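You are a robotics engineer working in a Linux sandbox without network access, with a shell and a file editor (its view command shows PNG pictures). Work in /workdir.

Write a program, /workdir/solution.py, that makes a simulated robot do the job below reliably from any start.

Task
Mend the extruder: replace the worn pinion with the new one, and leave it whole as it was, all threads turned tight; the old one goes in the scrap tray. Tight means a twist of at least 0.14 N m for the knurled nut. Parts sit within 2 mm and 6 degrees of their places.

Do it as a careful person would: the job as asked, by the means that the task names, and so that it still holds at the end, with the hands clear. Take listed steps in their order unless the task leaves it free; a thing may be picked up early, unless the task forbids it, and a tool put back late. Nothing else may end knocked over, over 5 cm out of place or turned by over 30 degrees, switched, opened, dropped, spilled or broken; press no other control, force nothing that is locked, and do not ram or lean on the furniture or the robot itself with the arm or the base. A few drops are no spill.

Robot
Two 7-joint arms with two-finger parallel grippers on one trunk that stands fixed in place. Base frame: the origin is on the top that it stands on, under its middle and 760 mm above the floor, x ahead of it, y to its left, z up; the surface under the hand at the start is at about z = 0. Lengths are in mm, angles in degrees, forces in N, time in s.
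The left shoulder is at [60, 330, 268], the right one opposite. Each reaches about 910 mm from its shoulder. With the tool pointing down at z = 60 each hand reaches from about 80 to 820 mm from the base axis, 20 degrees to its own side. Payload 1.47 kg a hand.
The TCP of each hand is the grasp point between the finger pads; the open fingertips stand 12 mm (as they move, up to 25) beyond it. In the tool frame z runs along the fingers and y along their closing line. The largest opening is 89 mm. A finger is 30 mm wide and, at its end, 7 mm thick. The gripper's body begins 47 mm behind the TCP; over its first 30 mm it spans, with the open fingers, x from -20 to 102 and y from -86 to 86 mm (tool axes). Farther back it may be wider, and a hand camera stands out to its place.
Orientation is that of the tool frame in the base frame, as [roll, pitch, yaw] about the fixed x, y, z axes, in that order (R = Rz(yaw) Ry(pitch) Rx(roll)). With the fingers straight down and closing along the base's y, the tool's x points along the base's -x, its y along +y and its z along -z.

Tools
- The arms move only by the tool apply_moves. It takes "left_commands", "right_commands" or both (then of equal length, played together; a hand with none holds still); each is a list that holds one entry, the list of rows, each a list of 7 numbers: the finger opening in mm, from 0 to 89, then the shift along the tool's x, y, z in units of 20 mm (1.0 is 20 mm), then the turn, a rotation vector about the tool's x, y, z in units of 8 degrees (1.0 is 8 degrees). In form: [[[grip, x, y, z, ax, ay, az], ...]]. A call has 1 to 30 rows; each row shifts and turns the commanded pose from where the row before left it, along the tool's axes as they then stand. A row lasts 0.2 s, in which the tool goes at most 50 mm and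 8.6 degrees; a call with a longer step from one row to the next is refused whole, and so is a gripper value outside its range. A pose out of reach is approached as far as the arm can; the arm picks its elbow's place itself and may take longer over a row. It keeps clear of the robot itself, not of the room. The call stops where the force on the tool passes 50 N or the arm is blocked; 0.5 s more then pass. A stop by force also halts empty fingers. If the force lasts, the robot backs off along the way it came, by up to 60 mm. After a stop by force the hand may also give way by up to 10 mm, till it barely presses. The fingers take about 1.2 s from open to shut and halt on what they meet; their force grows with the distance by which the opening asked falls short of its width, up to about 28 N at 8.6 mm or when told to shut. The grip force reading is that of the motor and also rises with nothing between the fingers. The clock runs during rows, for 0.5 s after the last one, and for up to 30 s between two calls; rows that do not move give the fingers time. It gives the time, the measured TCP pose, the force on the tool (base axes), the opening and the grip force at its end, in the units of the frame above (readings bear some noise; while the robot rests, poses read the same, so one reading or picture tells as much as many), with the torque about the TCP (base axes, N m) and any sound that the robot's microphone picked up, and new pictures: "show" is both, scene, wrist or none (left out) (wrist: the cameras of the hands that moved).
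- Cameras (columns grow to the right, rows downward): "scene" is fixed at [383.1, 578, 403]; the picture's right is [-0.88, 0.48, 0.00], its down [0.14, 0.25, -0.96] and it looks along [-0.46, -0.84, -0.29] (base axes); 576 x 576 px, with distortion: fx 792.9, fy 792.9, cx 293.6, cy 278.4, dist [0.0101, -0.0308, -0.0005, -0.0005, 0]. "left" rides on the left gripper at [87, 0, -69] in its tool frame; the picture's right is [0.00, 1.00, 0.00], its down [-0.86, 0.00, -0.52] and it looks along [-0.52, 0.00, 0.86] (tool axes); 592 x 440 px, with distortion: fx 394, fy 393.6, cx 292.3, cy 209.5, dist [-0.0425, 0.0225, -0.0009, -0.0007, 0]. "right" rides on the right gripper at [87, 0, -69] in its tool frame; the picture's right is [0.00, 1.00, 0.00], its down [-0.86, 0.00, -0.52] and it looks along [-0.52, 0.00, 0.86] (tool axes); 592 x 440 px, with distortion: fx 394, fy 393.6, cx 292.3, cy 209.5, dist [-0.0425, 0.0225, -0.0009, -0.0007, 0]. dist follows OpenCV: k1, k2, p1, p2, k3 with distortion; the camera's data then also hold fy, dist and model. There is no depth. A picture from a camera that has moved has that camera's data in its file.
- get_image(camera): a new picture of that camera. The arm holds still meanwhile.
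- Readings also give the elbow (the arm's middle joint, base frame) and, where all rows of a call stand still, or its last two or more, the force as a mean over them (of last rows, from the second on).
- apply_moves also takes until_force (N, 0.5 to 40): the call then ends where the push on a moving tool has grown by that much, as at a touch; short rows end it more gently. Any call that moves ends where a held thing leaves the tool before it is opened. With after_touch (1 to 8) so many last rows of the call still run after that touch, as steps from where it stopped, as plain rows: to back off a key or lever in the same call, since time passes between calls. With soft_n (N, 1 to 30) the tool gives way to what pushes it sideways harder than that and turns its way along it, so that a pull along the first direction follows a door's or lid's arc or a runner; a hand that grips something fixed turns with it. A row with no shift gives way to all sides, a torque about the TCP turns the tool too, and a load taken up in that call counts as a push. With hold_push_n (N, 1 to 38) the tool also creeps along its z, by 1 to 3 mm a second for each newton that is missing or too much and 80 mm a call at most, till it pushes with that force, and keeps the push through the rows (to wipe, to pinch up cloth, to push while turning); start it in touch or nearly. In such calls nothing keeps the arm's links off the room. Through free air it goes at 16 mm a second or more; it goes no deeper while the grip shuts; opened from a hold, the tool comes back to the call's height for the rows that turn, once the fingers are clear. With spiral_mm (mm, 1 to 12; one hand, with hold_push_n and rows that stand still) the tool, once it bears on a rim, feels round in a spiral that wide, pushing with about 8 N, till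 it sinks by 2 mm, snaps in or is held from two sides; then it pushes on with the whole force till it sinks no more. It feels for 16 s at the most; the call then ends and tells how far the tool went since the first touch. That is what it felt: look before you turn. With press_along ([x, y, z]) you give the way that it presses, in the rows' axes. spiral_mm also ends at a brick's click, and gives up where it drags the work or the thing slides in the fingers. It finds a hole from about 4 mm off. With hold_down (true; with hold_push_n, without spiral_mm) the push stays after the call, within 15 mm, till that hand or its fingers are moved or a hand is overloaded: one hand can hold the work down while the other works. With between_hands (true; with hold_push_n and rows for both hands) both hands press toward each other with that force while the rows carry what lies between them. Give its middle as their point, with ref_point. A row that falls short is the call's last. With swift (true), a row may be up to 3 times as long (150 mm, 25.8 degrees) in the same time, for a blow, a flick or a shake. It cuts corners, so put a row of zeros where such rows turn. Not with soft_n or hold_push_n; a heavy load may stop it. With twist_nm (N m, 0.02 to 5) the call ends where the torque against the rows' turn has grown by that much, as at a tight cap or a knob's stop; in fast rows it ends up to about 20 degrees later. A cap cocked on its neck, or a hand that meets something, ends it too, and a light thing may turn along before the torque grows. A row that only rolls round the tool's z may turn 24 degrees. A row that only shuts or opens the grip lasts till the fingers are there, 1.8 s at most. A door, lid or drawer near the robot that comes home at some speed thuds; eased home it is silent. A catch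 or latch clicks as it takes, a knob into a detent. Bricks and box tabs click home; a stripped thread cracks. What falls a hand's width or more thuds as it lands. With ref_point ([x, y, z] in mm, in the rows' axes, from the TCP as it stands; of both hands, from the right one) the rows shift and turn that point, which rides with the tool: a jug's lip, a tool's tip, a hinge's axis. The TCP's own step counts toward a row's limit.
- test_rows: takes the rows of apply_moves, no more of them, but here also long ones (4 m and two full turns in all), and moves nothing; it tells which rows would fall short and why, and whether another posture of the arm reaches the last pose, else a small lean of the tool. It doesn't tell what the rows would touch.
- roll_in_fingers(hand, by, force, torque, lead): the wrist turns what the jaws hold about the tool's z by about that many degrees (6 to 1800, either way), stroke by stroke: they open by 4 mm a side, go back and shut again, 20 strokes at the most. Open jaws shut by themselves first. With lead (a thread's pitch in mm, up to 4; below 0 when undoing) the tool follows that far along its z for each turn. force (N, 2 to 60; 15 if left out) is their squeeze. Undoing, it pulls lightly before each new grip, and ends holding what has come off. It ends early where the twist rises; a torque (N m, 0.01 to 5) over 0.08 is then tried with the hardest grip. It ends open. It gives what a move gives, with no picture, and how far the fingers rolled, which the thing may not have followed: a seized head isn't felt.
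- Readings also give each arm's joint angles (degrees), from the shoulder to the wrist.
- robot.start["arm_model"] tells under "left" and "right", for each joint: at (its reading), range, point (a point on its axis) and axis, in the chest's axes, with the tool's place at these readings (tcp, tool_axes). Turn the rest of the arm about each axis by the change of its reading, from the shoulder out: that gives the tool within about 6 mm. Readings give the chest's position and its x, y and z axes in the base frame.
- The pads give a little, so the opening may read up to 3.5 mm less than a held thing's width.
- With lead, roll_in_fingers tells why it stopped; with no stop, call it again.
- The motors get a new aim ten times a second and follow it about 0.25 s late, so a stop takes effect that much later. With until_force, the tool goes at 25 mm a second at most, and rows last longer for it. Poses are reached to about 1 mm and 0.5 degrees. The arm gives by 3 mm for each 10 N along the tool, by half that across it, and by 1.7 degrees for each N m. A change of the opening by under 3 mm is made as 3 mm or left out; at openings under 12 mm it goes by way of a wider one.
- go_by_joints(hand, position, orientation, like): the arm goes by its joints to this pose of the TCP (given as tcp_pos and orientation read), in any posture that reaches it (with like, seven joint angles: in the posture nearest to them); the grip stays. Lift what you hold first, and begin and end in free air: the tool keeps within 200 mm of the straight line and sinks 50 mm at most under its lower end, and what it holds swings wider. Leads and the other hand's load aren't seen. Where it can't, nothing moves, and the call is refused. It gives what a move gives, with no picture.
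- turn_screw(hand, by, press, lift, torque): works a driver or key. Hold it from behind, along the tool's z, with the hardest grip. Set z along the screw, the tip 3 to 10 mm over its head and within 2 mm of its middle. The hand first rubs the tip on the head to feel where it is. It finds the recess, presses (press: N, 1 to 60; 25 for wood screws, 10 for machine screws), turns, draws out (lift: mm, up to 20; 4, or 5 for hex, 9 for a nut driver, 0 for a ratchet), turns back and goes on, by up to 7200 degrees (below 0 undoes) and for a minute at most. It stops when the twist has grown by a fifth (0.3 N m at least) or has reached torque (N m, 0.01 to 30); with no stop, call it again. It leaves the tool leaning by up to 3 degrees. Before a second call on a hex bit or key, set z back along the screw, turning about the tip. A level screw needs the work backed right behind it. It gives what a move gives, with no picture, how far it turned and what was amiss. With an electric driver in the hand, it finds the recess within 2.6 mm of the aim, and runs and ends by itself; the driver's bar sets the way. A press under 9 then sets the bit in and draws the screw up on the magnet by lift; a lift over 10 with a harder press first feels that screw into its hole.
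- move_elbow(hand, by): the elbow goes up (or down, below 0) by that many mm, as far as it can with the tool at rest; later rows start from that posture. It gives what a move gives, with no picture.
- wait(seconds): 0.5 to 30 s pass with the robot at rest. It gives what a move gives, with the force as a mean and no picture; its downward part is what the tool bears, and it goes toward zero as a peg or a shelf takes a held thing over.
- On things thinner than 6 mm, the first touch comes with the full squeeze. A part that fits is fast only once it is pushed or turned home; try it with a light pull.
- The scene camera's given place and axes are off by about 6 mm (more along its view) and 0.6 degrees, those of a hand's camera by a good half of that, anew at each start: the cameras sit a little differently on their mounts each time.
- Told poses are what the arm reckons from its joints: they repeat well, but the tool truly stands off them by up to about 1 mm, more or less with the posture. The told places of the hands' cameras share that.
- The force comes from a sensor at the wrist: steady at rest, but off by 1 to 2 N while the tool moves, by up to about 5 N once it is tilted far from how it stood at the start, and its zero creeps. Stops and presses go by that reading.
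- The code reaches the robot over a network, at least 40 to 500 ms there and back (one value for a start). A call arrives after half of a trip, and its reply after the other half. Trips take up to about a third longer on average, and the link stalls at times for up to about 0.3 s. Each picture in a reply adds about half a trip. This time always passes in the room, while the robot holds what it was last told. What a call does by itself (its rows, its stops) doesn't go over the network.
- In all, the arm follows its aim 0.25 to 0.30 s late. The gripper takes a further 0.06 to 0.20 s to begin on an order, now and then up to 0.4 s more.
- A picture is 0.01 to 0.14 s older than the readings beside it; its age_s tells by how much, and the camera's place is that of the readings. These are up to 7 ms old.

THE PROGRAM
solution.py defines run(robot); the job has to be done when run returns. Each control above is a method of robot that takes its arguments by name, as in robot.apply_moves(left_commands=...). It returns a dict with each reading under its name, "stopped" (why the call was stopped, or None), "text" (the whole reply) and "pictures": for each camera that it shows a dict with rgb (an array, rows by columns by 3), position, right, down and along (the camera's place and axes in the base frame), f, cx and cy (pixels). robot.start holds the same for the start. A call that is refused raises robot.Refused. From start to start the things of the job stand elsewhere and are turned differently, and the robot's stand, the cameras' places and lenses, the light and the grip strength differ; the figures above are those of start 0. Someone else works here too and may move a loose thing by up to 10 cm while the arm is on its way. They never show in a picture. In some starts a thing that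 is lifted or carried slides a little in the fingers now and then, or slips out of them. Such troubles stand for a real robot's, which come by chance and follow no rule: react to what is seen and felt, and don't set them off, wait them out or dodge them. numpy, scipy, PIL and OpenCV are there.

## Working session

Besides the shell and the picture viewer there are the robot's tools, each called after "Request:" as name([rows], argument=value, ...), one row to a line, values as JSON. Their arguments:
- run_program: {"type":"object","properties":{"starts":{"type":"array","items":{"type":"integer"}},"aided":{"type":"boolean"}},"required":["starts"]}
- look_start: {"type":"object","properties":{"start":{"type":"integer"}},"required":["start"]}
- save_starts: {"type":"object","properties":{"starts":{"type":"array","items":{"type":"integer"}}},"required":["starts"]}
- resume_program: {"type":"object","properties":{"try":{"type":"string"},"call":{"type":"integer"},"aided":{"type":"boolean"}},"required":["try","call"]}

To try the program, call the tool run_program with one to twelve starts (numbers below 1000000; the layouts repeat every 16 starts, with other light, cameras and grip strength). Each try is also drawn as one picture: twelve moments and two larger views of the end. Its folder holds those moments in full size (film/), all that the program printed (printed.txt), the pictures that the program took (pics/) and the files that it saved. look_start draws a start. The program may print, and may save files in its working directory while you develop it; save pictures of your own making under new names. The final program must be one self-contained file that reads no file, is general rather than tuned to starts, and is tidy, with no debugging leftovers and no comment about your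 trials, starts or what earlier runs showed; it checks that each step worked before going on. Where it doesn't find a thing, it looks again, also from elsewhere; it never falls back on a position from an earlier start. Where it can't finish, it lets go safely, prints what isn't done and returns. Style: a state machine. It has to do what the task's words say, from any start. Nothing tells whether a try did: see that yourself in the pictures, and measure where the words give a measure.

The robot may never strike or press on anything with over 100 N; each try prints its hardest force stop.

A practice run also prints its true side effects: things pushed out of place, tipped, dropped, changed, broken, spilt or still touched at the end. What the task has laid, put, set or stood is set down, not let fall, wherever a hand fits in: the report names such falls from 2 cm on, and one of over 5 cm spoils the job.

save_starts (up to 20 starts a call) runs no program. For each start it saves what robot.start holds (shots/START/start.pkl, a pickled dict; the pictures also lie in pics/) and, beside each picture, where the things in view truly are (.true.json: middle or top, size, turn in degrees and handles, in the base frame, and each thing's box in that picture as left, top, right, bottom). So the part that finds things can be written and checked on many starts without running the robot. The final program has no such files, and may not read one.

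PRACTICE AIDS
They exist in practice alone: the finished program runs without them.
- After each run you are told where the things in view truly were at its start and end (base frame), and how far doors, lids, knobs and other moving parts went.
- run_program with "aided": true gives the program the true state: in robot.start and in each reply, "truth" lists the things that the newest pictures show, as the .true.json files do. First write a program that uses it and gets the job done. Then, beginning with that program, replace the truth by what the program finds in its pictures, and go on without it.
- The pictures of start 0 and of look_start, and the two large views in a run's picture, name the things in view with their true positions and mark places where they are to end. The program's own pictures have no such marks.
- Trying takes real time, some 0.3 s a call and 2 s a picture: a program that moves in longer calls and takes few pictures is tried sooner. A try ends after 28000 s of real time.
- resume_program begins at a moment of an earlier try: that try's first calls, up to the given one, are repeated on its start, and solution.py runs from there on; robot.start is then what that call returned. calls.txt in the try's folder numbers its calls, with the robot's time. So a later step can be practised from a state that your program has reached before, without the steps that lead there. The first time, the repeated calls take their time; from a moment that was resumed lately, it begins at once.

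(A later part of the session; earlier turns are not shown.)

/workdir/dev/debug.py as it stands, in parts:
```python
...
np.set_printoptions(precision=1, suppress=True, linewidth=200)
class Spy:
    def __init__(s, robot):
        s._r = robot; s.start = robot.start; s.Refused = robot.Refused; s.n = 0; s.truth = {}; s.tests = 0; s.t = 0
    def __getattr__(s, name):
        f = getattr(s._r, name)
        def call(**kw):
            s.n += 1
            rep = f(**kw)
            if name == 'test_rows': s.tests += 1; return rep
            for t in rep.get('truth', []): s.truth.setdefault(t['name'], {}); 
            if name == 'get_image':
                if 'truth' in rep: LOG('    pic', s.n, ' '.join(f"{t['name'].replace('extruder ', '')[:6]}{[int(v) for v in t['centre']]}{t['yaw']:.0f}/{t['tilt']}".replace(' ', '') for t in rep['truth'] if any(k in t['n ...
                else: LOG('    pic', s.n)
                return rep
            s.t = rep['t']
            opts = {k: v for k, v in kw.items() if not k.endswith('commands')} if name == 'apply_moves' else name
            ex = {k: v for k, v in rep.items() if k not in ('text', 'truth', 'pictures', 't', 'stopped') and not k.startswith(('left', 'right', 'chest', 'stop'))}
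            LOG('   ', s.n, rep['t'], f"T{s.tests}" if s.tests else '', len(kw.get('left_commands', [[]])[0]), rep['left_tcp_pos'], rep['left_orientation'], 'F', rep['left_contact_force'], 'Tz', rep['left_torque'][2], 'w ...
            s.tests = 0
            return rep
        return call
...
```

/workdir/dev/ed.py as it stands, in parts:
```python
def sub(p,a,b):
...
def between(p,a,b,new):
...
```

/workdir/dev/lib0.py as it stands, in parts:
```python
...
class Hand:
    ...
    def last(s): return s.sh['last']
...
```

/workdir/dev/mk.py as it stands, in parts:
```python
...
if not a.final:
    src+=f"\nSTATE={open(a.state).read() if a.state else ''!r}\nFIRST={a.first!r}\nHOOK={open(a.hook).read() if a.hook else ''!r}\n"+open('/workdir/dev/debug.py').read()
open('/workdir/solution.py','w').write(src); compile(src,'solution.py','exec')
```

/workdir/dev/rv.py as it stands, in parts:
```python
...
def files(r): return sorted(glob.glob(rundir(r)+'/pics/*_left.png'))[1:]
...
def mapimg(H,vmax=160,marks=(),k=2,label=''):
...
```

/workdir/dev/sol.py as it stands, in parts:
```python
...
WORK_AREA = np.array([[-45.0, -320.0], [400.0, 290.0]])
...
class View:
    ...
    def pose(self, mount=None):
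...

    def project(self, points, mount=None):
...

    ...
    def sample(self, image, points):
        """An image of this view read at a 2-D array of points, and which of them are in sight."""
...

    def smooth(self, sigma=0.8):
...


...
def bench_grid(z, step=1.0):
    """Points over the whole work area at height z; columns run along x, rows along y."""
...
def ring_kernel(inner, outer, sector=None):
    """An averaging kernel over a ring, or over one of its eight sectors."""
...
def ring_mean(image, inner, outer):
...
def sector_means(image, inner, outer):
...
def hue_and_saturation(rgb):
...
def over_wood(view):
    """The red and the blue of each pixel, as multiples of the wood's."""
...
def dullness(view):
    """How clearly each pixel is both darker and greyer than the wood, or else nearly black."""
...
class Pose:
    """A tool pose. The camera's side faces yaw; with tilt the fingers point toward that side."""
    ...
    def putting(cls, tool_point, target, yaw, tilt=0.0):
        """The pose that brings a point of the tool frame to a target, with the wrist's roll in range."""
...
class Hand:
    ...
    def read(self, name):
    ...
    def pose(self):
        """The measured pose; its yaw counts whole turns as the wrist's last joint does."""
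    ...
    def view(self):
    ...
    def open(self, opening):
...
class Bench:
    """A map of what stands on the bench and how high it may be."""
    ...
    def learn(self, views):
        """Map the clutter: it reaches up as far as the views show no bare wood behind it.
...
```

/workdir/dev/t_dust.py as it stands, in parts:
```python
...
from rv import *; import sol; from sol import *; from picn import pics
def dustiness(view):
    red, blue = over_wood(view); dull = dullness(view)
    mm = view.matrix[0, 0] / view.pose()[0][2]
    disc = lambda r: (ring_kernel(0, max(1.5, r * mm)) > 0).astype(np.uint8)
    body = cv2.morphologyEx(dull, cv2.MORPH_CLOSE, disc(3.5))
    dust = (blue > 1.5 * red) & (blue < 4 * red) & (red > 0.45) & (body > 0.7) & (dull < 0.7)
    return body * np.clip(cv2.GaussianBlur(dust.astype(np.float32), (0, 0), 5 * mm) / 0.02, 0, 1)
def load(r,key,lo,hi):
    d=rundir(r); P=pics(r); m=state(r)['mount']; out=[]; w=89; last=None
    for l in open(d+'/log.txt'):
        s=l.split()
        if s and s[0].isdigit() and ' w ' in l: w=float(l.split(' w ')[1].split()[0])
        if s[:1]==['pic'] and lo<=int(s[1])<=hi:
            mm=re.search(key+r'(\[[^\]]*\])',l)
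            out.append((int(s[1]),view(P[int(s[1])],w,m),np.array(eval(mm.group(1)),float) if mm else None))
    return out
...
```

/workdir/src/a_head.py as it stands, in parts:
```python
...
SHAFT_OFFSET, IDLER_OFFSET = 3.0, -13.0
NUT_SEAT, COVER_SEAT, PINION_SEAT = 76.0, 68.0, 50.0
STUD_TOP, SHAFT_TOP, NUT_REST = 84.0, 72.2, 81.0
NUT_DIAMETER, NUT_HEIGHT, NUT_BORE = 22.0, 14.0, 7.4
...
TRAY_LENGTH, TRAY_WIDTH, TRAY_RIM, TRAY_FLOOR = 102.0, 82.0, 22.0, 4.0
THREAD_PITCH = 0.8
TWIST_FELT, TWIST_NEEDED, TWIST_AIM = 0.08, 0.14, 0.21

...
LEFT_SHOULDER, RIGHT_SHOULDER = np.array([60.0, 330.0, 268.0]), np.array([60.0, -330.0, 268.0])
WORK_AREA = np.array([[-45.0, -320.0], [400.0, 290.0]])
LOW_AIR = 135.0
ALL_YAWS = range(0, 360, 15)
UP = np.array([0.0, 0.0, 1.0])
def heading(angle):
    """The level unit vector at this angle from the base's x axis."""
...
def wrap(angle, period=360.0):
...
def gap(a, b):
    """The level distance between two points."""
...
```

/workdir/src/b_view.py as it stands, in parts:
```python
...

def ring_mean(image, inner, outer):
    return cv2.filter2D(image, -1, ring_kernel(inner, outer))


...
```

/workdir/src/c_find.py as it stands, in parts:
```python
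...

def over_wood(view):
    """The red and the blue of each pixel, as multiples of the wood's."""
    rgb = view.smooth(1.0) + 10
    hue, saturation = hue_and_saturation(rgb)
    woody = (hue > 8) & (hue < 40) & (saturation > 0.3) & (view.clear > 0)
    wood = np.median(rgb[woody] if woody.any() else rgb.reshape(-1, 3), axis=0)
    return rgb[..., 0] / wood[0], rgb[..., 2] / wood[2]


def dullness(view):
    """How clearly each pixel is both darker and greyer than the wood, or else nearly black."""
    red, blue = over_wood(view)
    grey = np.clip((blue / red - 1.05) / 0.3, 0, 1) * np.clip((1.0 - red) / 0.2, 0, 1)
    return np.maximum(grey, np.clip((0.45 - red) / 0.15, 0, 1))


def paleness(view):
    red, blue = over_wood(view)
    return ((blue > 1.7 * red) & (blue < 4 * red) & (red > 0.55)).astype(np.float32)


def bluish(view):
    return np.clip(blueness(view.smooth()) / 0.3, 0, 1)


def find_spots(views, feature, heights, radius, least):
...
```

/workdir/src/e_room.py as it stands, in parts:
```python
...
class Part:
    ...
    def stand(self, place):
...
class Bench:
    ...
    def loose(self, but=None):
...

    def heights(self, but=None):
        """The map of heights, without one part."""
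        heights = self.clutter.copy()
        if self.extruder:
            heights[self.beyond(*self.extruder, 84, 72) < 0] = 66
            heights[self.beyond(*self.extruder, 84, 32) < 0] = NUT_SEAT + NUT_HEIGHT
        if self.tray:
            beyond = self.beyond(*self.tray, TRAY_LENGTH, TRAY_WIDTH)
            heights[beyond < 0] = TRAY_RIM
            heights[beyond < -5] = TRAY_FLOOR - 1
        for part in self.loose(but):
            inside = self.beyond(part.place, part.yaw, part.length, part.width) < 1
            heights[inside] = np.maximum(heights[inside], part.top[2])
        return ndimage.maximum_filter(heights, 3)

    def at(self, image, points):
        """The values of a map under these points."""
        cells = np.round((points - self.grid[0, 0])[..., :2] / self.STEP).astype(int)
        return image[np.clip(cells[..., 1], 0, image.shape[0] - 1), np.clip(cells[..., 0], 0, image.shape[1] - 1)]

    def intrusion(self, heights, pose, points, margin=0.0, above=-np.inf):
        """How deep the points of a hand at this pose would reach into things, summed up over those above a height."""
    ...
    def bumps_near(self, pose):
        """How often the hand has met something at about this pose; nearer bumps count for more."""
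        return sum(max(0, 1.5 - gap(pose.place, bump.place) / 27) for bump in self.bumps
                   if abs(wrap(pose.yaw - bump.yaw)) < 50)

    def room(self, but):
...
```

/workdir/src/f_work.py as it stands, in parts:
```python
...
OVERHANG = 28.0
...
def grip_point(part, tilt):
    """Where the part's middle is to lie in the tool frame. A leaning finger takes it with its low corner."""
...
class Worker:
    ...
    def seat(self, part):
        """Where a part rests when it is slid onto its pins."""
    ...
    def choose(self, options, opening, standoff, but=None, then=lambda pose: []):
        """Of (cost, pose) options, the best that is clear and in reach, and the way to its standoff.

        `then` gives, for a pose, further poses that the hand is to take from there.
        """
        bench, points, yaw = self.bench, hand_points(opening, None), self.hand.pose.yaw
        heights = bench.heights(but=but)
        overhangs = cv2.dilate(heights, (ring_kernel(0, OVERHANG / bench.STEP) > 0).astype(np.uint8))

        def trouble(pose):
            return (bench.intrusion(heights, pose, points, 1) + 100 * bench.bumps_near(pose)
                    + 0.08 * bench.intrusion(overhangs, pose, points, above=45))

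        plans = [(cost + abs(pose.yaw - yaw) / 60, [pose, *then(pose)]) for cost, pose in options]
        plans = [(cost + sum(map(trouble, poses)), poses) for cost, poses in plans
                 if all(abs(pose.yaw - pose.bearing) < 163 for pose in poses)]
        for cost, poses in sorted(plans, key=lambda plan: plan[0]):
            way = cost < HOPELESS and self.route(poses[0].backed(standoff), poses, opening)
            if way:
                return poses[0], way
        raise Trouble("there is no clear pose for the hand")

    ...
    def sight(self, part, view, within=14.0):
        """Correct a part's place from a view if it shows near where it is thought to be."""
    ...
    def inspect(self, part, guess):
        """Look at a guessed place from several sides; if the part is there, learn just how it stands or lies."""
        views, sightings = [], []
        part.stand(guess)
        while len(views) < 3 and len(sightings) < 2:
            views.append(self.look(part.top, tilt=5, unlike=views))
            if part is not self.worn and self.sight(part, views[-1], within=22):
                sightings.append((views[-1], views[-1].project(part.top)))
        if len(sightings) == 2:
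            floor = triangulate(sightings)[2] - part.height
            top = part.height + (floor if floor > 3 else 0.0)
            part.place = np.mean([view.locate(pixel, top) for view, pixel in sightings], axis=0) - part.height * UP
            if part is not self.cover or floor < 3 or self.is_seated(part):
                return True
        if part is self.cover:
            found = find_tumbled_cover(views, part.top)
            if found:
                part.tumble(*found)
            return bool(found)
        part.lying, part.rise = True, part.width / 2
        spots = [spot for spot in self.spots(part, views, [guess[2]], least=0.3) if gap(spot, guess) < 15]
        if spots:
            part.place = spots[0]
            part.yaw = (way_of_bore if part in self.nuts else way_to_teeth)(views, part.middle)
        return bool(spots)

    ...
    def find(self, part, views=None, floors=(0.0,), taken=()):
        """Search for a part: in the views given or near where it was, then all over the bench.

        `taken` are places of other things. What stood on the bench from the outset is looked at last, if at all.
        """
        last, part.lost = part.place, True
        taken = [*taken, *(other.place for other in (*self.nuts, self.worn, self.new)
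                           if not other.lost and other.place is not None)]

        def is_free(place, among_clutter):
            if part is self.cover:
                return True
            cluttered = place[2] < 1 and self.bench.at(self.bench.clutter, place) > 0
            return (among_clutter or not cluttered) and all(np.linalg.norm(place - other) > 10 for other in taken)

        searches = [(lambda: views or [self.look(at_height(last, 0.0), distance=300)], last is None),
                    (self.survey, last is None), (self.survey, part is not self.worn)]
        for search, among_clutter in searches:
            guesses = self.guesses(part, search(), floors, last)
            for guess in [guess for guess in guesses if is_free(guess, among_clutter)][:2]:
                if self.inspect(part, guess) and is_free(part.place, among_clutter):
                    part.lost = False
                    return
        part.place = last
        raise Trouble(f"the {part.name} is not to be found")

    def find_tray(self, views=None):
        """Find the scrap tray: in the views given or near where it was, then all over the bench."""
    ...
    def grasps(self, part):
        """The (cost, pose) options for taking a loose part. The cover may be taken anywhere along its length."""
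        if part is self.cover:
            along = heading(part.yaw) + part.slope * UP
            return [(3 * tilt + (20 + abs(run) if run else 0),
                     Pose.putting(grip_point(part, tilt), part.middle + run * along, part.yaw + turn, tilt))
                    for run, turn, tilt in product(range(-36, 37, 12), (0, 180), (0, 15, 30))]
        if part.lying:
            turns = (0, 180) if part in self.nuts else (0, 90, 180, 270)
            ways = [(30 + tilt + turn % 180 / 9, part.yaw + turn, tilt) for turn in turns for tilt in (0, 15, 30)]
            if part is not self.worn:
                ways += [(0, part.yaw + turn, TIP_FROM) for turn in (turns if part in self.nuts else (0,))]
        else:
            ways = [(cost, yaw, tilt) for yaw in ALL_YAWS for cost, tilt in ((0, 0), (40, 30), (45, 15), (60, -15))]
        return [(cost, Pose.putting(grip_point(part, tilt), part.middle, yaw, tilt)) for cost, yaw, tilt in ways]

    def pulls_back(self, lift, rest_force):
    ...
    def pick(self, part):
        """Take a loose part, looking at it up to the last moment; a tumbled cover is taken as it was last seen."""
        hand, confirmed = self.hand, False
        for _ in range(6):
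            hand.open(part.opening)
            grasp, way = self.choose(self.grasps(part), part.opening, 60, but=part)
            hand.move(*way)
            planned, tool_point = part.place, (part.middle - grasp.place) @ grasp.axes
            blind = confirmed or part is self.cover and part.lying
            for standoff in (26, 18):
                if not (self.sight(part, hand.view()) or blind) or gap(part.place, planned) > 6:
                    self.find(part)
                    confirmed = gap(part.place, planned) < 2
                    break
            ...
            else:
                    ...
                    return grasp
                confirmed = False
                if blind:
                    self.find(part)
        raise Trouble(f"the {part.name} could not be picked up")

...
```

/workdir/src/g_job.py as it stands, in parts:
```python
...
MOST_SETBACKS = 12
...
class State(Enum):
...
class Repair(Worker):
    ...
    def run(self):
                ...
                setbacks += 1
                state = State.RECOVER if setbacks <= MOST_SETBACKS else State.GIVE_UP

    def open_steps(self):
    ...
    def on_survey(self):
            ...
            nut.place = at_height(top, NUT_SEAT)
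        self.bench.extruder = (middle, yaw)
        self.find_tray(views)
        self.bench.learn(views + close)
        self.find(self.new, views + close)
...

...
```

View /tmp/m.png

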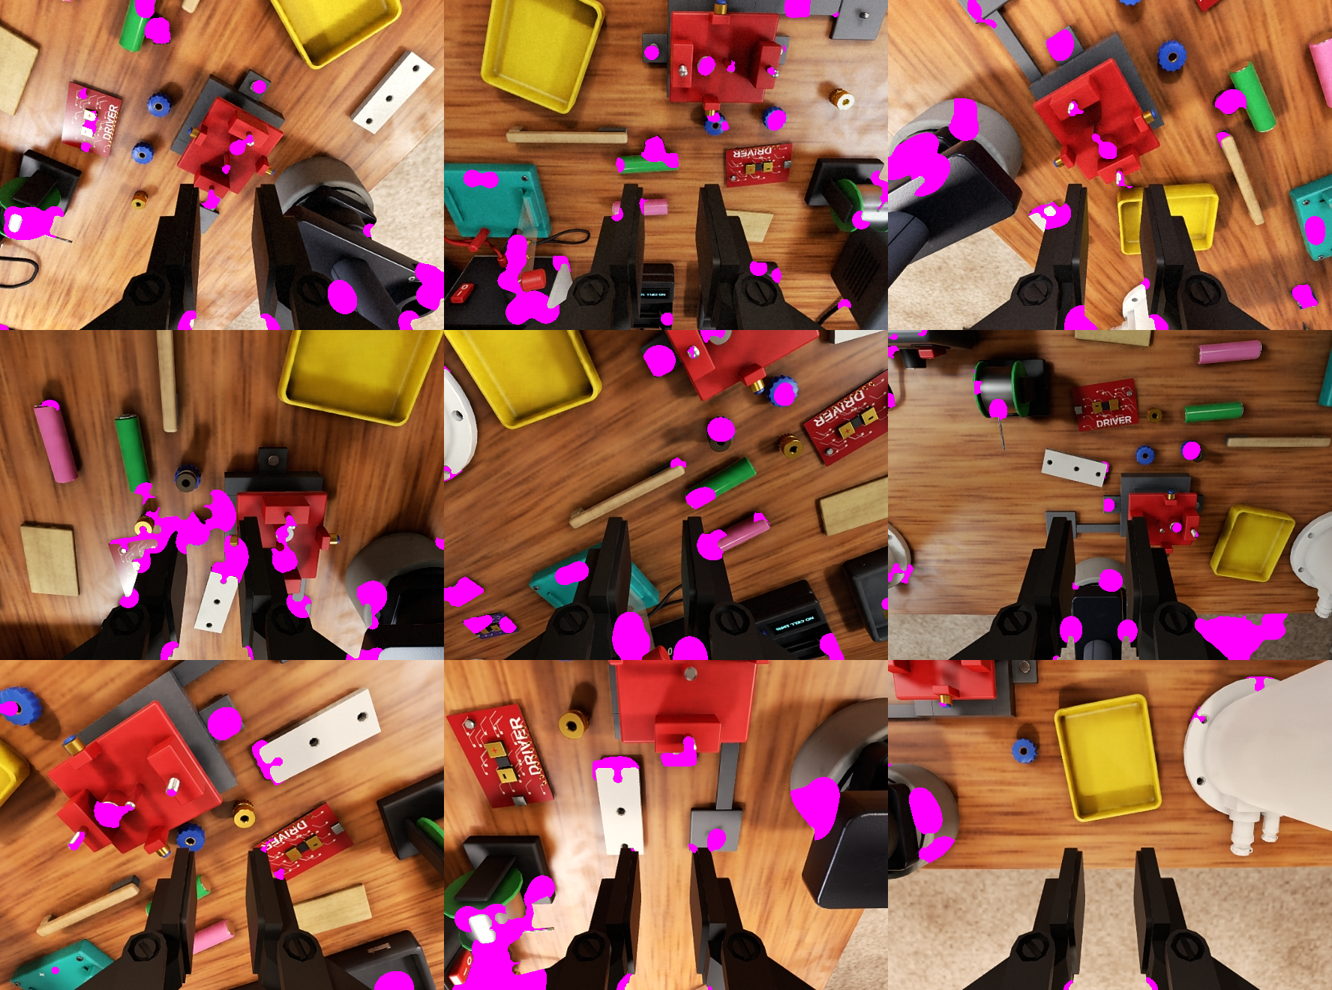

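```bash
cd /workdir; cat > /tmp/t.py <<'EOF'
import sys,re; sys.path.insert(0,'/workdir/dev')
from t_dust import *
for r in [d.split('/')[-1] for d in sorted(glob.glob('/workdir/runs/0[23][0-9]_start*'))]:
    try: L=[(n,v,p) for n,v,p in load(r,'wornp',0,420) if p is not None and p[2]<30 and 140<np.linalg.norm(v.pose()[0]-p)<330]
    except Exception as e: continue
    for n,v,p in L[:: max(1,len(L)//2)][:2]:
        u=v.project(p); 
        if not(20<u[0]<570 and 20<u[1]<420) or not v.clear[int(u[1]),int(u[0])]: continue
        k=int(7*394/np.linalg.norm(v.pose()[0]-p)); patch=v.smooth(0.8)[int(u[1])-k:int(u[1])+k+1,int(u[0])-k:int(u[0])+k+1].reshape(-1,3)
        h,s=hue_and_saturation(v.rgb); wood=np.median(v.rgb[(h>8)&(h<40)&(s>0.3)],0)
        o=np.argsort(patch[:,2]); print(r,n,'body',np.median(patch[o[len(o)//5:len(o)*3//5]],0).round(),'dust',patch[o[-max(3,len(o)//40):]].mean(0).round(),'wood',wood)
EOF
python3 /tmp/t.py 2>&1 | tail -32
```

```text
021_start115 211 body [43. 29. 16.] dust [93. 77. 62.] wood [99. 60. 30.]
021_start115 397 body [37. 20.  6.] dust [110. 104. 100.] wood [88. 43. 10.]
021_start116 224 body [88. 64. 40.] dust [179. 156. 127.] wood [186. 109.  63.]
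021_start126 197 body [82. 59. 33.] dust [164. 141. 115.] wood [184. 104.  62.]
023_start130 204 body [89. 67. 44.] dust [178. 160. 139.] wood [169. 102.  66.]
023_start132 394 body [79. 60. 35.] dust [156. 138. 115.] wood [166.  98.  57.]
023_start133 201 body [72. 57. 34.] dust [155. 145. 124.] wood [157. 101.  62.]
023_start140 200 body [78. 58. 37.] dust [163. 148. 122.] wood [176. 105.  62.]
024_start128 228 body [86. 60. 34.] dust [175. 154. 128.] wood [167.  93.  49.]
024_start129 202 body [59. 43. 27.] dust [141. 127. 105.] wood [126.  69.  35.]
024_start134 199 body [73. 55. 32.] dust [173. 159. 130.] wood [163.  97.  52.]
024_start135 374 body [66. 50. 32.] dust [160. 146. 126.] wood [160.  95.  57.]
024_start136 237 body [60. 38. 17.] dust [116.  93.  69.] wood [134.  76.  39.]
024_start148 353 body [104.  70.  39.] dust [202. 166. 124.] wood [204. 115.  60.]
025_start128 227 body [89. 62. 34.] dust [172. 148. 119.] wood [178. 100.  54.]
025_start137 210 body [74. 57. 39.] dust [142. 126. 108.] wood [161.  96.  61.]
025_start138 283 body [77. 57. 35.] dust [172. 152. 122.] wood [172.  99.  55.]
025_start139 303 body [55. 40. 22.] dust [89. 79. 62.] wood [124.  74.  41.]
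025_start141 402 body [82. 63. 43.] dust [198. 184. 168.] wood [187. 114.  64.]
025_start143 204 body [93. 74. 46.] dust [163. 147. 122.] wood [179. 109.  63.]
025_start148 295 body [109.  75.  43.] dust [211. 174. 131.] wood [210. 119.  62.]
028_start147 65 body [89. 63. 37.] dust [173. 145. 112.] wood [170.  93.  46.]
029_start128 230 body [89. 63. 31.] dust [172. 147. 118.] wood [179. 100.  55.]
029_start137 204 body [74. 58. 39.] dust [135. 119.  98.] wood [154.  91.  57.]
029_start138 332 body [67. 49. 28.] dust [154. 136. 108.] wood [149.  85.  46.]
029_start141 395 body [87. 67. 44.] dust [204. 191. 176.] wood [198. 121.  68.]
031_start138 241 body [87. 69. 51.] dust [246. 240. 226.] wood [200. 132.  83.]
031_start139 197 body [45. 34. 23.] dust [204. 201. 190.] wood [124.  70.  35.]
031_start139 337 body [50. 39. 27.] dust [195. 192. 186.] wood [142.  81.  41.]
```

```bash
cd /workdir; python3 - <<'EOF'
import re
s=open('/workdir/dev/t_dust.py').read()
a=s.index('def dustiness'); b=s.index('def load')
s=s[:a]+'''def dustiness(view):
    hue, saturation = hue_and_saturation(view.smooth(1.0))
    red, scale = over_wood(view)[0], view.matrix[0, 0] / view.pose()[0][2]
    brown = dullness(view) * (np.abs(hue - 35) < 16) * (saturation > 0.2) * (red < 0.75)
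    body = cv2.morphologyEx(brown, cv2.MORPH_CLOSE, (ring_kernel(0, 4.5 * scale) > 0).astype(np.uint8))
    dust = body * (saturation < 0.36) * (red > 0.75)
    return body * np.clip(cv2.GaussianBlur(dust, (0, 0), 6 * scale) / 0.015, 0, 1)
'''+s[b:]
open('/workdir/dev/t_dust.py','w').write(s)
EOF
python3 dev/t_dust.py
```

```text
031_start138 [241, 244, 248, 251, 254, 257, 260, 263, 266, 269, 272, 275, 278, 281, 284, 287, 290, 294, 297, 300, 303, 306, 309, 312] [227. -73.   8.]
   0 3 dullness [[248, 65, 11], [251, 38, 11], [194, 40, 11], [145, -30, 11], [291, 289, 11], [121, -40, 11]]
   0 3 dustiness [[228, -75, 11], [-45, -34, 18], [134, -80, 11], [1, -44, 11], [381, -251, 25], [399, -262, 11]]
   3 8 dullness [[195, 42, 11], [247, 69, 11], [199, -15, 11], [125, -41, 25], [251, 40, 11], [134, 29, 25]]
   3 8 dustiness [[227, -73, 11], [399, -200, 11], [9, -43, 25], [379, -189, 25], [288, 190, 11], [-45, -33, 18]]
031_start139 [265, 268, 272, 276, 279, 282, 285, 288, 291, 294, 297, 300] [ 203. -113.   23.]
   0 3 dullness [[204, -112, 18], [91, -79, 11], [249, -10, 11], [142, -14, 11], [107, -39, 11], [195, -60, 11]]
   0 3 dustiness [[131, -124, 25], [170, -28, 25], [55, -31, 25], [251, -60, 11]]
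   3 8 dullness [[198, -57, 11], [253, -11, 11], [204, -110, 11], [250, 22, 11], [131, -83, 25], [17, 271, 25]]
   3 8 dustiness [[300, 223, 25], [268, 223, 25], [-45, 51, 25], [130, -128, 25], [-45, -290, 18], [247, 30, 18]]
031_start128 [202, 205, 208, 213, 216, 219, 222, 225, 228, 231, 234, 237, 240, 243, 246, 249, 253, 258, 261, 265, 274, 280, 283, 289] [ 153. -383.    9.]
   0 3 dullness [[61, -121, 11], [246, 18, 11], [139, -16, 25], [194, -82, 18], [249, -10, 11], [175, -14, 18]]
   0 3 dustiness [[385, -236, 25], [133, -128, 18], [169, -9, 11], [7, 289, 25], [135, -14, 25], [194, -55, 11]]
   3 8 dullness [[195, -84, 11], [248, 17, 11], [251, -12, 11], [192, -47, 11], [142, -119, 25], [66, -119, 18]]
   3 8 dustiness [[148, -123, 11], [102, -169, 11], [106, -123, 11], [-45, -32, 25], [177, -7, 11], [127, -14, 11]]
```

View /tmp/m.png

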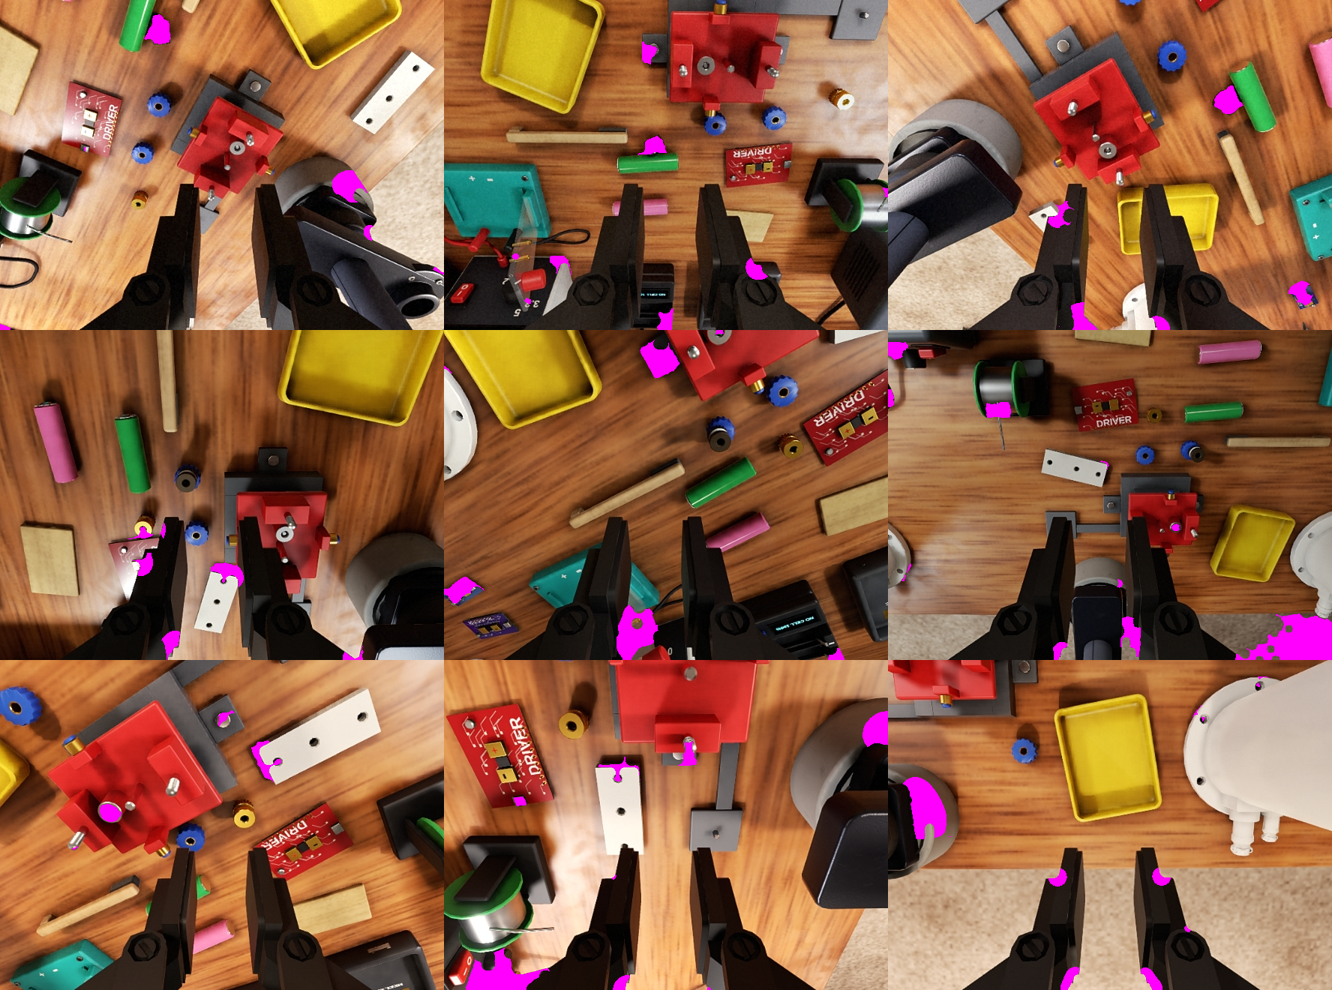

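```bash
cd /workdir; cat > /tmp/t.py <<'EOF'
import sys,re; sys.path.insert(0,'/workdir/dev')
from t_dust import *
def brown(view, close=3.0, g=1.12):
    rgb=view.smooth(1.0)+10
    hue, saturation = hue_and_saturation(rgb)
    woody = (hue > 8) & (hue < 40) & (saturation > 0.3) & (view.clear > 0)
    r,gr,b=np.moveaxis(rgb/np.median(rgb[woody],axis=0),-1,0)
    body=np.clip((gr/r-1.05)/0.15,0,1)*np.clip((0.8-r)/0.15,0,1)*(np.abs(hue-35)<17)*(saturation>0.17)
    scale=view.matrix[0, 0] / view.pose()[0][2]
    body=cv2.morphologyEx(body.astype(np.float32),cv2.MORPH_OPEN,(ring_kernel(0, max(1,1.2 * scale)) > 0).astype(np.uint8))
    return cv2.morphologyEx(body, cv2.MORPH_CLOSE, (ring_kernel(0, close * scale) > 0).astype(np.uint8))
def score(views,f,p):
    images=[f(v).astype(np.float32) for v in views]; grid=bench_grid(p[2]+2)
    total=count=0
    for view,image in zip(views,images):
        plan,seen=view.sample(image,grid); seen=cv2.erode(seen.astype(np.uint8),np.ones((15,15)))
        total=total+seen*np.maximum(ring_mean(plan,0,7)-sector_means(plan,13,18).max(0),0); count=count+seen
    s=total/(count+0.7); d=np.linalg.norm((grid-p)[...,:2],axis=2)
    far=np.where((d>20)&(np.abs(grid[...,0]-160)<170)&(np.abs(grid[...,1])<260),s,0); i=np.unravel_index(far.argmax(),far.shape)
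    return f"{s[d<6].max():.2f}/{far.max():.2f}@{grid[i][:2].astype(int).tolist()}"
if __name__=='__main__':
  for r,lo,hi in [('031_start138',237,314),('031_start139',261,302),('031_start139',322,350),('029_start138',260,330),('029_start128',260,330),('029_start137',260,330),('025_start139',230,400),('025_start141',380,450),('025_start148',250,330),('021_start115',380,450),('024_start135',330,450)]:
    L=load(r,'wornp',lo,hi); L=[x for x in L if x[2] is not None and x[2][2]<30 and x[1].pose()[0][2]>170]
    for a in range(0,min(len(L)-2,7),3):
        vs=[v for _,v,_ in L[a:a+3]]; p=L[a][2]
        print(r,L[a][0],p,'dull',score(vs,dullness,p),'brown',score(vs,brown,p))
EOF
cp /tmp/t.py dev/t_brown.py; python3 dev/t_brown.py 2>&1 | tail -32
```

```text
031_start138 241 [227. -73.   8.] dull 0.00/0.38@[248, 66] brown 0.67/0.20@[103, -129]
031_start138 251 [227. -73.   8.] dull 0.00/0.50@[196, 42] brown 0.64/0.26@[329, 232]
031_start138 260 [227. -73.   8.] dull 0.00/0.37@[247, 69] brown 0.66/0.27@[35, -29]
031_start139 265 [ 203. -113.   23.] dull 0.25/0.29@[102, -82] brown 0.77/0.15@[49, -165]
031_start139 276 [ 203. -113.   23.] dull 0.28/0.27@[118, -80] brown 0.71/0.37@[137, -127]
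031_start139 285 [ 203. -113.   23.] dull 0.35/0.31@[198, -49] brown 0.58/0.23@[129, -133]
031_start139 327 [ 203. -113.   23.] dull 0.10/0.30@[190, -59] brown 0.58/0.12@[122, -180]
031_start139 337 [ 203. -113.   23.] dull 0.32/0.28@[195, -57] brown 0.77/0.24@[327, 152]
029_start137 265 [  97. -166.   13.] dull 0.00/0.44@[253, 69] brown 0.00/0.07@[255, 53]
025_start139 319 [  64. -192.   13.] dull 0.00/0.56@[244, 10] brown 0.00/0.23@[131, -130]
025_start139 346 [  64. -192.   13.] dull 0.00/0.36@[244, 12] brown 0.00/0.22@[208, -162]
025_start141 418 [  64. -179.   13.] dull 0.00/0.42@[247, 35] brown 0.00/0.15@[-7, -43]
025_start148 311 [ 108. -148.   13.] dull 0.40/0.49@[275, -31] brown 0.17/0.17@[40, -13]
021_start115 388 [  30. -118.   13.] dull 0.57/0.48@[200, -30] brown 0.57/0.42@[130, -79]
021_start115 420 [  30. -118.   13.] dull 0.42/0.38@[202, -21] brown 0.45/0.26@[43, -23]
024_start135 390 [  93. -128.   13.] dull 0.00/0.40@[249, 39] brown 0.00/0.13@[-4, -43]
024_start135 434 [  93. -128.   13.] dull 0.00/0.35@[250, 39] brown 0.00/0.18@[209, -112]
```

```bash
cd /workdir; cat > /tmp/t.py <<'EOF'
import sys,re; sys.path.insert(0,'/workdir/dev')
from t_brown import *
import sol
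sol.WORK_AREA[:]=[[-45,-320],[260,0]]
out=[]
for d in sorted(glob.glob('/workdir/runs/0[12][0-9]_start*')):
    r=d.split('/')[-1]
    try: T=open(d+'/log.txt').read().split('\n')
    except: continue
    ns=[int(T[i-1].split()[1]) for i,l in enumerate(T) if l.startswith('  sight <worn') and T[i-1].split()[:1]==['pic'] and 'wornp' in T[i-1]]
    for n in ns[:3]:
        try: (_,v,p),=load(r,'wornp',n,n)
        except Exception as e: continue
        if p[2]>30: continue
        a,b=score([v],dullness,p),score([v],brown,p)
        out.append((float(a[:4]),float(b[:4]))); 
        if out[-1][1]<0.25 or out[-1][0]<0.15: print(r,n,p,a,b)
out=np.array(out); print(len(out),np.percentile(out,[0,10,50,90],axis=0).round(2).tolist())
EOF
python3 /tmp/t.py 2>&1 | tail -32
```

```text
42 [[0.48, 0.42], [0.51, 0.56], [0.53, 0.59], [0.58, 0.59]]
```

```bash
cd /workdir; cat dev/ed.py; cat > /tmp/e.py <<'EOF'
import sys; sys.path.insert(0,'/workdir/dev')
from ed import *
between('c_find.py','def over_wood(view):','def bluish(view):','''def over_wood(view):
    """The red, the green and the blue of each pixel, as multiples of the wood's."""
    rgb = view.smooth(1.0) + 10
    hue, saturation = hue_and_saturation(rgb)
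    woody = (hue > 8) & (hue < 40) & (saturation > 0.3) & (view.clear > 0)
    return np.moveaxis(rgb / np.median(rgb[woody] if woody.any() else rgb.reshape(-1, 3), axis=0), -1, 0)


def dullness(view):
    """How clearly each pixel lies in a blob of the worn pinion's dark olive, with its pale groove filled in."""
    hue, saturation = hue_and_saturation(view.smooth(1.0) + 10)
    red, green, _ = over_wood(view)
    olive = np.clip((green / red - 1.05) / 0.15, 0, 1) * np.clip((0.8 - red) / 0.15, 0, 1)
    blobs = (olive * (np.abs(hue - 35) < 17) * (saturation > 0.17)).astype(np.float32)
    for operation, radius in ((cv2.MORPH_OPEN, 1.2), (cv2.MORPH_CLOSE, 3.0)):
        blobs = cv2.morphologyEx(blobs, operation, disc(max(1.0, radius * view.matrix[0, 0] / view.pose()[0][2])))
    return blobs


def paleness(view):
    red, _, blue = over_wood(view)
    return ((blue > 1.7 * red) & (blue < 4 * red) & (red > 0.55)).astype(np.float32)


''')
sub('b_view.py','def ring_mean(','''def disc(radius):
    return (ring_kernel(0, radius) > 0).astype(np.uint8)


def ring_mean(''')
sub('a_head.py','THREAD_PITCH = 0.8\n','''# The open extruder as boxes of (along, across, length, width, top): plate, posts, studs, guides, idler, shaft.
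EXTRUDER_BOXES = [(0, 0, 78, 64, PINION_SEAT), (-30, 0, 14, 28, COVER_SEAT), (30, 0, 14, 28, COVER_SEAT),
                  (-30, 0, 6, 6, STUD_TOP), (30, 0, 6, 6, STUD_TOP), (-6, -34, 12, 16, 66), (-6, 34, 12, 16, 66),
                  (IDLER_OFFSET, 0, 12, 12, 65), (SHAFT_OFFSET, 0, 5, 5, SHAFT_TOP)]
THREAD_PITCH = 0.8
''')
between('e_room.py','    def heights(self, but=None):','    def at(self','''    def heights(self, but=None, detailed=False):
        """The map of heights, without one part. Unless it is wanted in detail, the extruder is one block."""
        heights, parts = self.clutter.copy(), self.loose(but)
        if detailed:
            middle, yaw = self.extruder
            heights[(self.beyond(middle, yaw, 110, 100) < 0) & (heights > 25)] = 25
            for along, across, length, width, top in EXTRUDER_BOXES:
                place = middle + along * heading(yaw) + across * heading(yaw + 90)
                heights[self.beyond(place, yaw, length, width) < 0] = top
            parts += [part for part in self.parts if part.fitted and part.place is not None]
        elif self.extruder:
            heights[self.beyond(*self.extruder, 84, 72) < 0] = 66
            heights[self.beyond(*self.extruder, 84, 32) < 0] = NUT_SEAT + NUT_HEIGHT
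        if self.tray:
            beyond = self.beyond(*self.tray, TRAY_LENGTH, TRAY_WIDTH)
            heights[beyond < 0] = TRAY_RIM
            heights[beyond < -5] = TRAY_FLOOR - 1
        for part in parts:
            inside = self.beyond(part.place, part.yaw, part.length, part.width) < 1
            heights[inside] = np.maximum(heights[inside], part.top[2])
        return ndimage.maximum_filter(heights, 3)

''')
sub('f_work.py','''        heights = bench.heights(but=but)
        overhangs = cv2.dilate(heights, (ring_kernel(0, OVERHANG / bench.STEP) > 0).astype(np.uint8))
''','''        perched = but not in (None, self.hand.load) and but.place[2] > 40
        heights = bench.heights(but, detailed=perched)
        overhangs = cv2.dilate(heights, disc(OVERHANG / bench.STEP))
''')
sub('f_work.py','intrusion(overhangs, pose, points, above=45))','intrusion(overhangs, pose, points, above=95 if perched else 45))')
sub('f_work.py','''        spots = [spot for spot in self.spots(part, views, [guess[2]], least=0.3) if gap(spot, guess) < 15]
''','''        beneath = [other for other in self.bench.loose(but=part) if gap(other.place, guess) < other.length / 2]
        floors = [guess[2], *(other.top[2] for other in beneath)]
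        spots = [spot for spot in self.spots(part, views, floors, least=0.3) if gap(spot, guess) < 15]
''')
sub('f_work.py','(self.survey, part is not self.worn)]','(self.survey, True)]')
sub('f_work.py','is looked at last, if at all.','is looked at last.')
sub('f_work.py','''        return [(cost, Pose.putting(grip_point(part, tilt), part.middle, yaw, tilt)) for cost, yaw, tilt in ways]
''','''        return [(cost + 6 * abs(run), Pose.putting(grip_point(part, tilt), part.middle + run * heading(yaw), yaw, tilt))
                for cost, yaw, tilt in ways for run in ((0,) if tilt else (0, -11, 11))]
''')
sub('f_work.py','''The (cost, pose) options for taking a loose part. The cover may be taken anywhere along its length."""''','''The (cost, pose) options for taking a loose part; where it is hemmed in, the fingers stand off its middle."""''')
sub('f_work.py','''                confirmed = False
                if blind:
                    self.find(part)
''','''                view, confirmed = hand.view(), False
                for neighbour in self.bench.loose(but=part):
                    self.sight(neighbour, view, within=35)
                if blind:
                    self.find(part)
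''')
sub('f_work.py','''        for search, among_clutter in searches:
''','''        for search, among_clutter in searches * (self.hand.reading["t"] < TIME_ALLOWED):
''')
sub('a_head.py','ALL_YAWS =','TIME_ALLOWED = 3000.0\nALL_YAWS =')
sub('g_job.py','''                state = State.RECOVER if setbacks <= MOST_SETBACKS else State.GIVE_UP
''','''                hopeful = setbacks <= MOST_SETBACKS and self.hand.reading["t"] < TIME_ALLOWED
                state = State.RECOVER if hopeful else State.GIVE_UP
''')
sub('e_room.py','''        return sum(max(0, 1.5 - gap(pose.place, bump.place) / 27) for bump in self.bumps
                   if abs(wrap(pose.yaw - bump.yaw)) < 50)
''','''        return sum(max(0, 1.5 - gap(pose.place, bump.place) / 27) * max(0, 1 - abs(wrap(pose.yaw - bump.yaw)) / 70)
                   for bump in self.bumps)
''')
EOF
python3 /tmp/e.py; grep -n "searches \*" -B3 -A8 src/f_work.py
```

```text
def sub(p,a,b):
    p='/workdir/src/'+p; s=open(p).read(); assert s.count(a)==1,(p,s.count(a),a); open(p,'w').write(s.replace(a,b))
def between(p,a,b,new):
    p='/workdir/src/'+p; s=open(p).read(); i=s.index(a); j=s.index(b,i+1) if b else len(s); open(p,'w').write(s[:i]+new+s[j:])
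213-
214-        searches = [(lambda: views or [self.look(at_height(last, 0.0), distance=300)], last is None),
215-                    (self.survey, last is None), (self.survey, True)]
216:        for search, among_clutter in searches * (self.hand.reading["t"] < TIME_ALLOWED):
217-            guesses = self.guesses(part, search(), floors, last)
218-            for guess in [guess for guess in guesses if is_free(guess, among_clutter)][:2]:
219-                if self.inspect(part, guess) and is_free(part.place, among_clutter):
220-                    part.lost = False
221-                    return
222-        part.place = last
223-        raise Trouble(f"the {part.name} is not to be found")
224-
```

```bash
cd /workdir; cat > /tmp/e.py <<'EOF'
import sys; sys.path.insert(0,'/workdir/dev')
from ed import *
sub('f_work.py',' in searches * (self.hand.reading["t"] < TIME_ALLOWED):',' in searches:')
sub('f_work.py','view, within=35)','view, within=28)')
sub('f_work.py','''        taken = [*taken, *(other.place for other in (*self.nuts, self.worn, self.new)
                           if not other.lost and other.place is not None)]
''','''        taken = [*taken, *(other.place for other in (*self.nuts, self.worn, self.new) if not other.lost)]
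''')
sub('e_room.py','if part.fitted and part.place is not None]','if part.fitted]')
sub('g_job.py','''        self.bench.extruder = (middle, yaw)
        self.find_tray(views)
''','''        self.bench.extruder, self.cover.yaw = (middle, yaw), yaw
        for part in (self.cover, self.worn):
            part.stand(self.seat(part))
        self.find_tray(views)
''')
sub('a_head.py','[-45.0, -320.0]','[-45.0, -400.0]')
EOF
python3 /tmp/e.py; python3 - <<'EOF'
s=open('/workdir/dev/debug.py').read()
s=s.replace("            s.n += 1\n","            s.n += 1\n            if s.n > CAP: raise SystemError('call cap')\n").replace("class Spy:","CAP = 1500\nclass Spy:")
open('/workdir/dev/debug.py','w').write(s)
EOF
python3 dev/mk.py; cat dev/t_map.py | head -30; grep -n "is None" src/f_work.py src/g_job.py
```

```text
import sys; sys.path.insert(0,'/workdir/dev')
from rv import *; from sol import *
import time
V=views('018',0,10)
def bare_images(views):
    out=[]
    for view in views:
        excess, saturation = hue_over_bench(view)
        bare=((excess > -9) & (excess < 5.5) & (saturation > 0.3))
        glare=((saturation < 0.35) & (view.rgb[..., 0] > 200))
        w=1-0.8*glare
        out.append(np.dstack([bare*w,w]).astype(np.float32))
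    return out
t=time.time(); ims=bare_images(V); H=None
for z in range(3,160,10):
    g=bench_grid(z,2.0); tot=np.zeros(g.shape[:2]+(2,))
    for v,im in zip(V,ims):
        val,seen=v.sample(im,g); tot+=val*seen[...,None]
    share=tot[...,0]/np.maximum(tot[...,1],0.5)
    if H is None: solid=ndimage.binary_opening(share<0.5,np.ones((3,3))); solid=ndimage.binary_closing(np.pad(solid,3,mode='edge'),np.ones((5,5)))[3:-3,3:-3]; H=solid*10.0; base=solid
    else: solid=solid&(share<0.3); H[solid]=z+7
print(time.time()-t)
cv2.imwrite('/tmp/m.png',np.hstack([mapimg(H),mapimg(ndimage.distance_transform_edt(base)*2,50)]))
src/f_work.py:74:        if way is None:
src/f_work.py:213:        searches = [(lambda: views or [self.look(at_height(last, 0.0), distance=300)], last is None),
src/f_work.py:214:                    (self.survey, last is None), (self.survey, True)]
src/g_job.py:110:        if tops is None:
```

```bash
cd /workdir; cat > /tmp/t.py <<'EOF'
import sys; sys.path.insert(0,'/workdir/dev')
from rv import *; from sol import *; import time
ims=[]
for r in ('031_start128','031_start138','031_start139','025_start141'):
    st=state(r,2); V=[view(f,89,st['mount']) for f in files(r)[:10]]
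    b=Bench([]); b.tray=st['bench']['tray']; b.extruder=st['bench']['extruder']; t=time.time(); b.learn(V); print(time.time()-t)
    ims.append(mapimg(b.heights(),label=r,k=1.5) if 0 else cv2.resize(mapimg(b.heights(),label=r),None,fx=.7,fy=.7))
cv2.imwrite('/tmp/m.png',np.hstack(ims))
EOF
python3 /tmp/t.py
```

```text
3.7527666091918945
3.8465304374694824
3.724207878112793
3.6466500759124756
```

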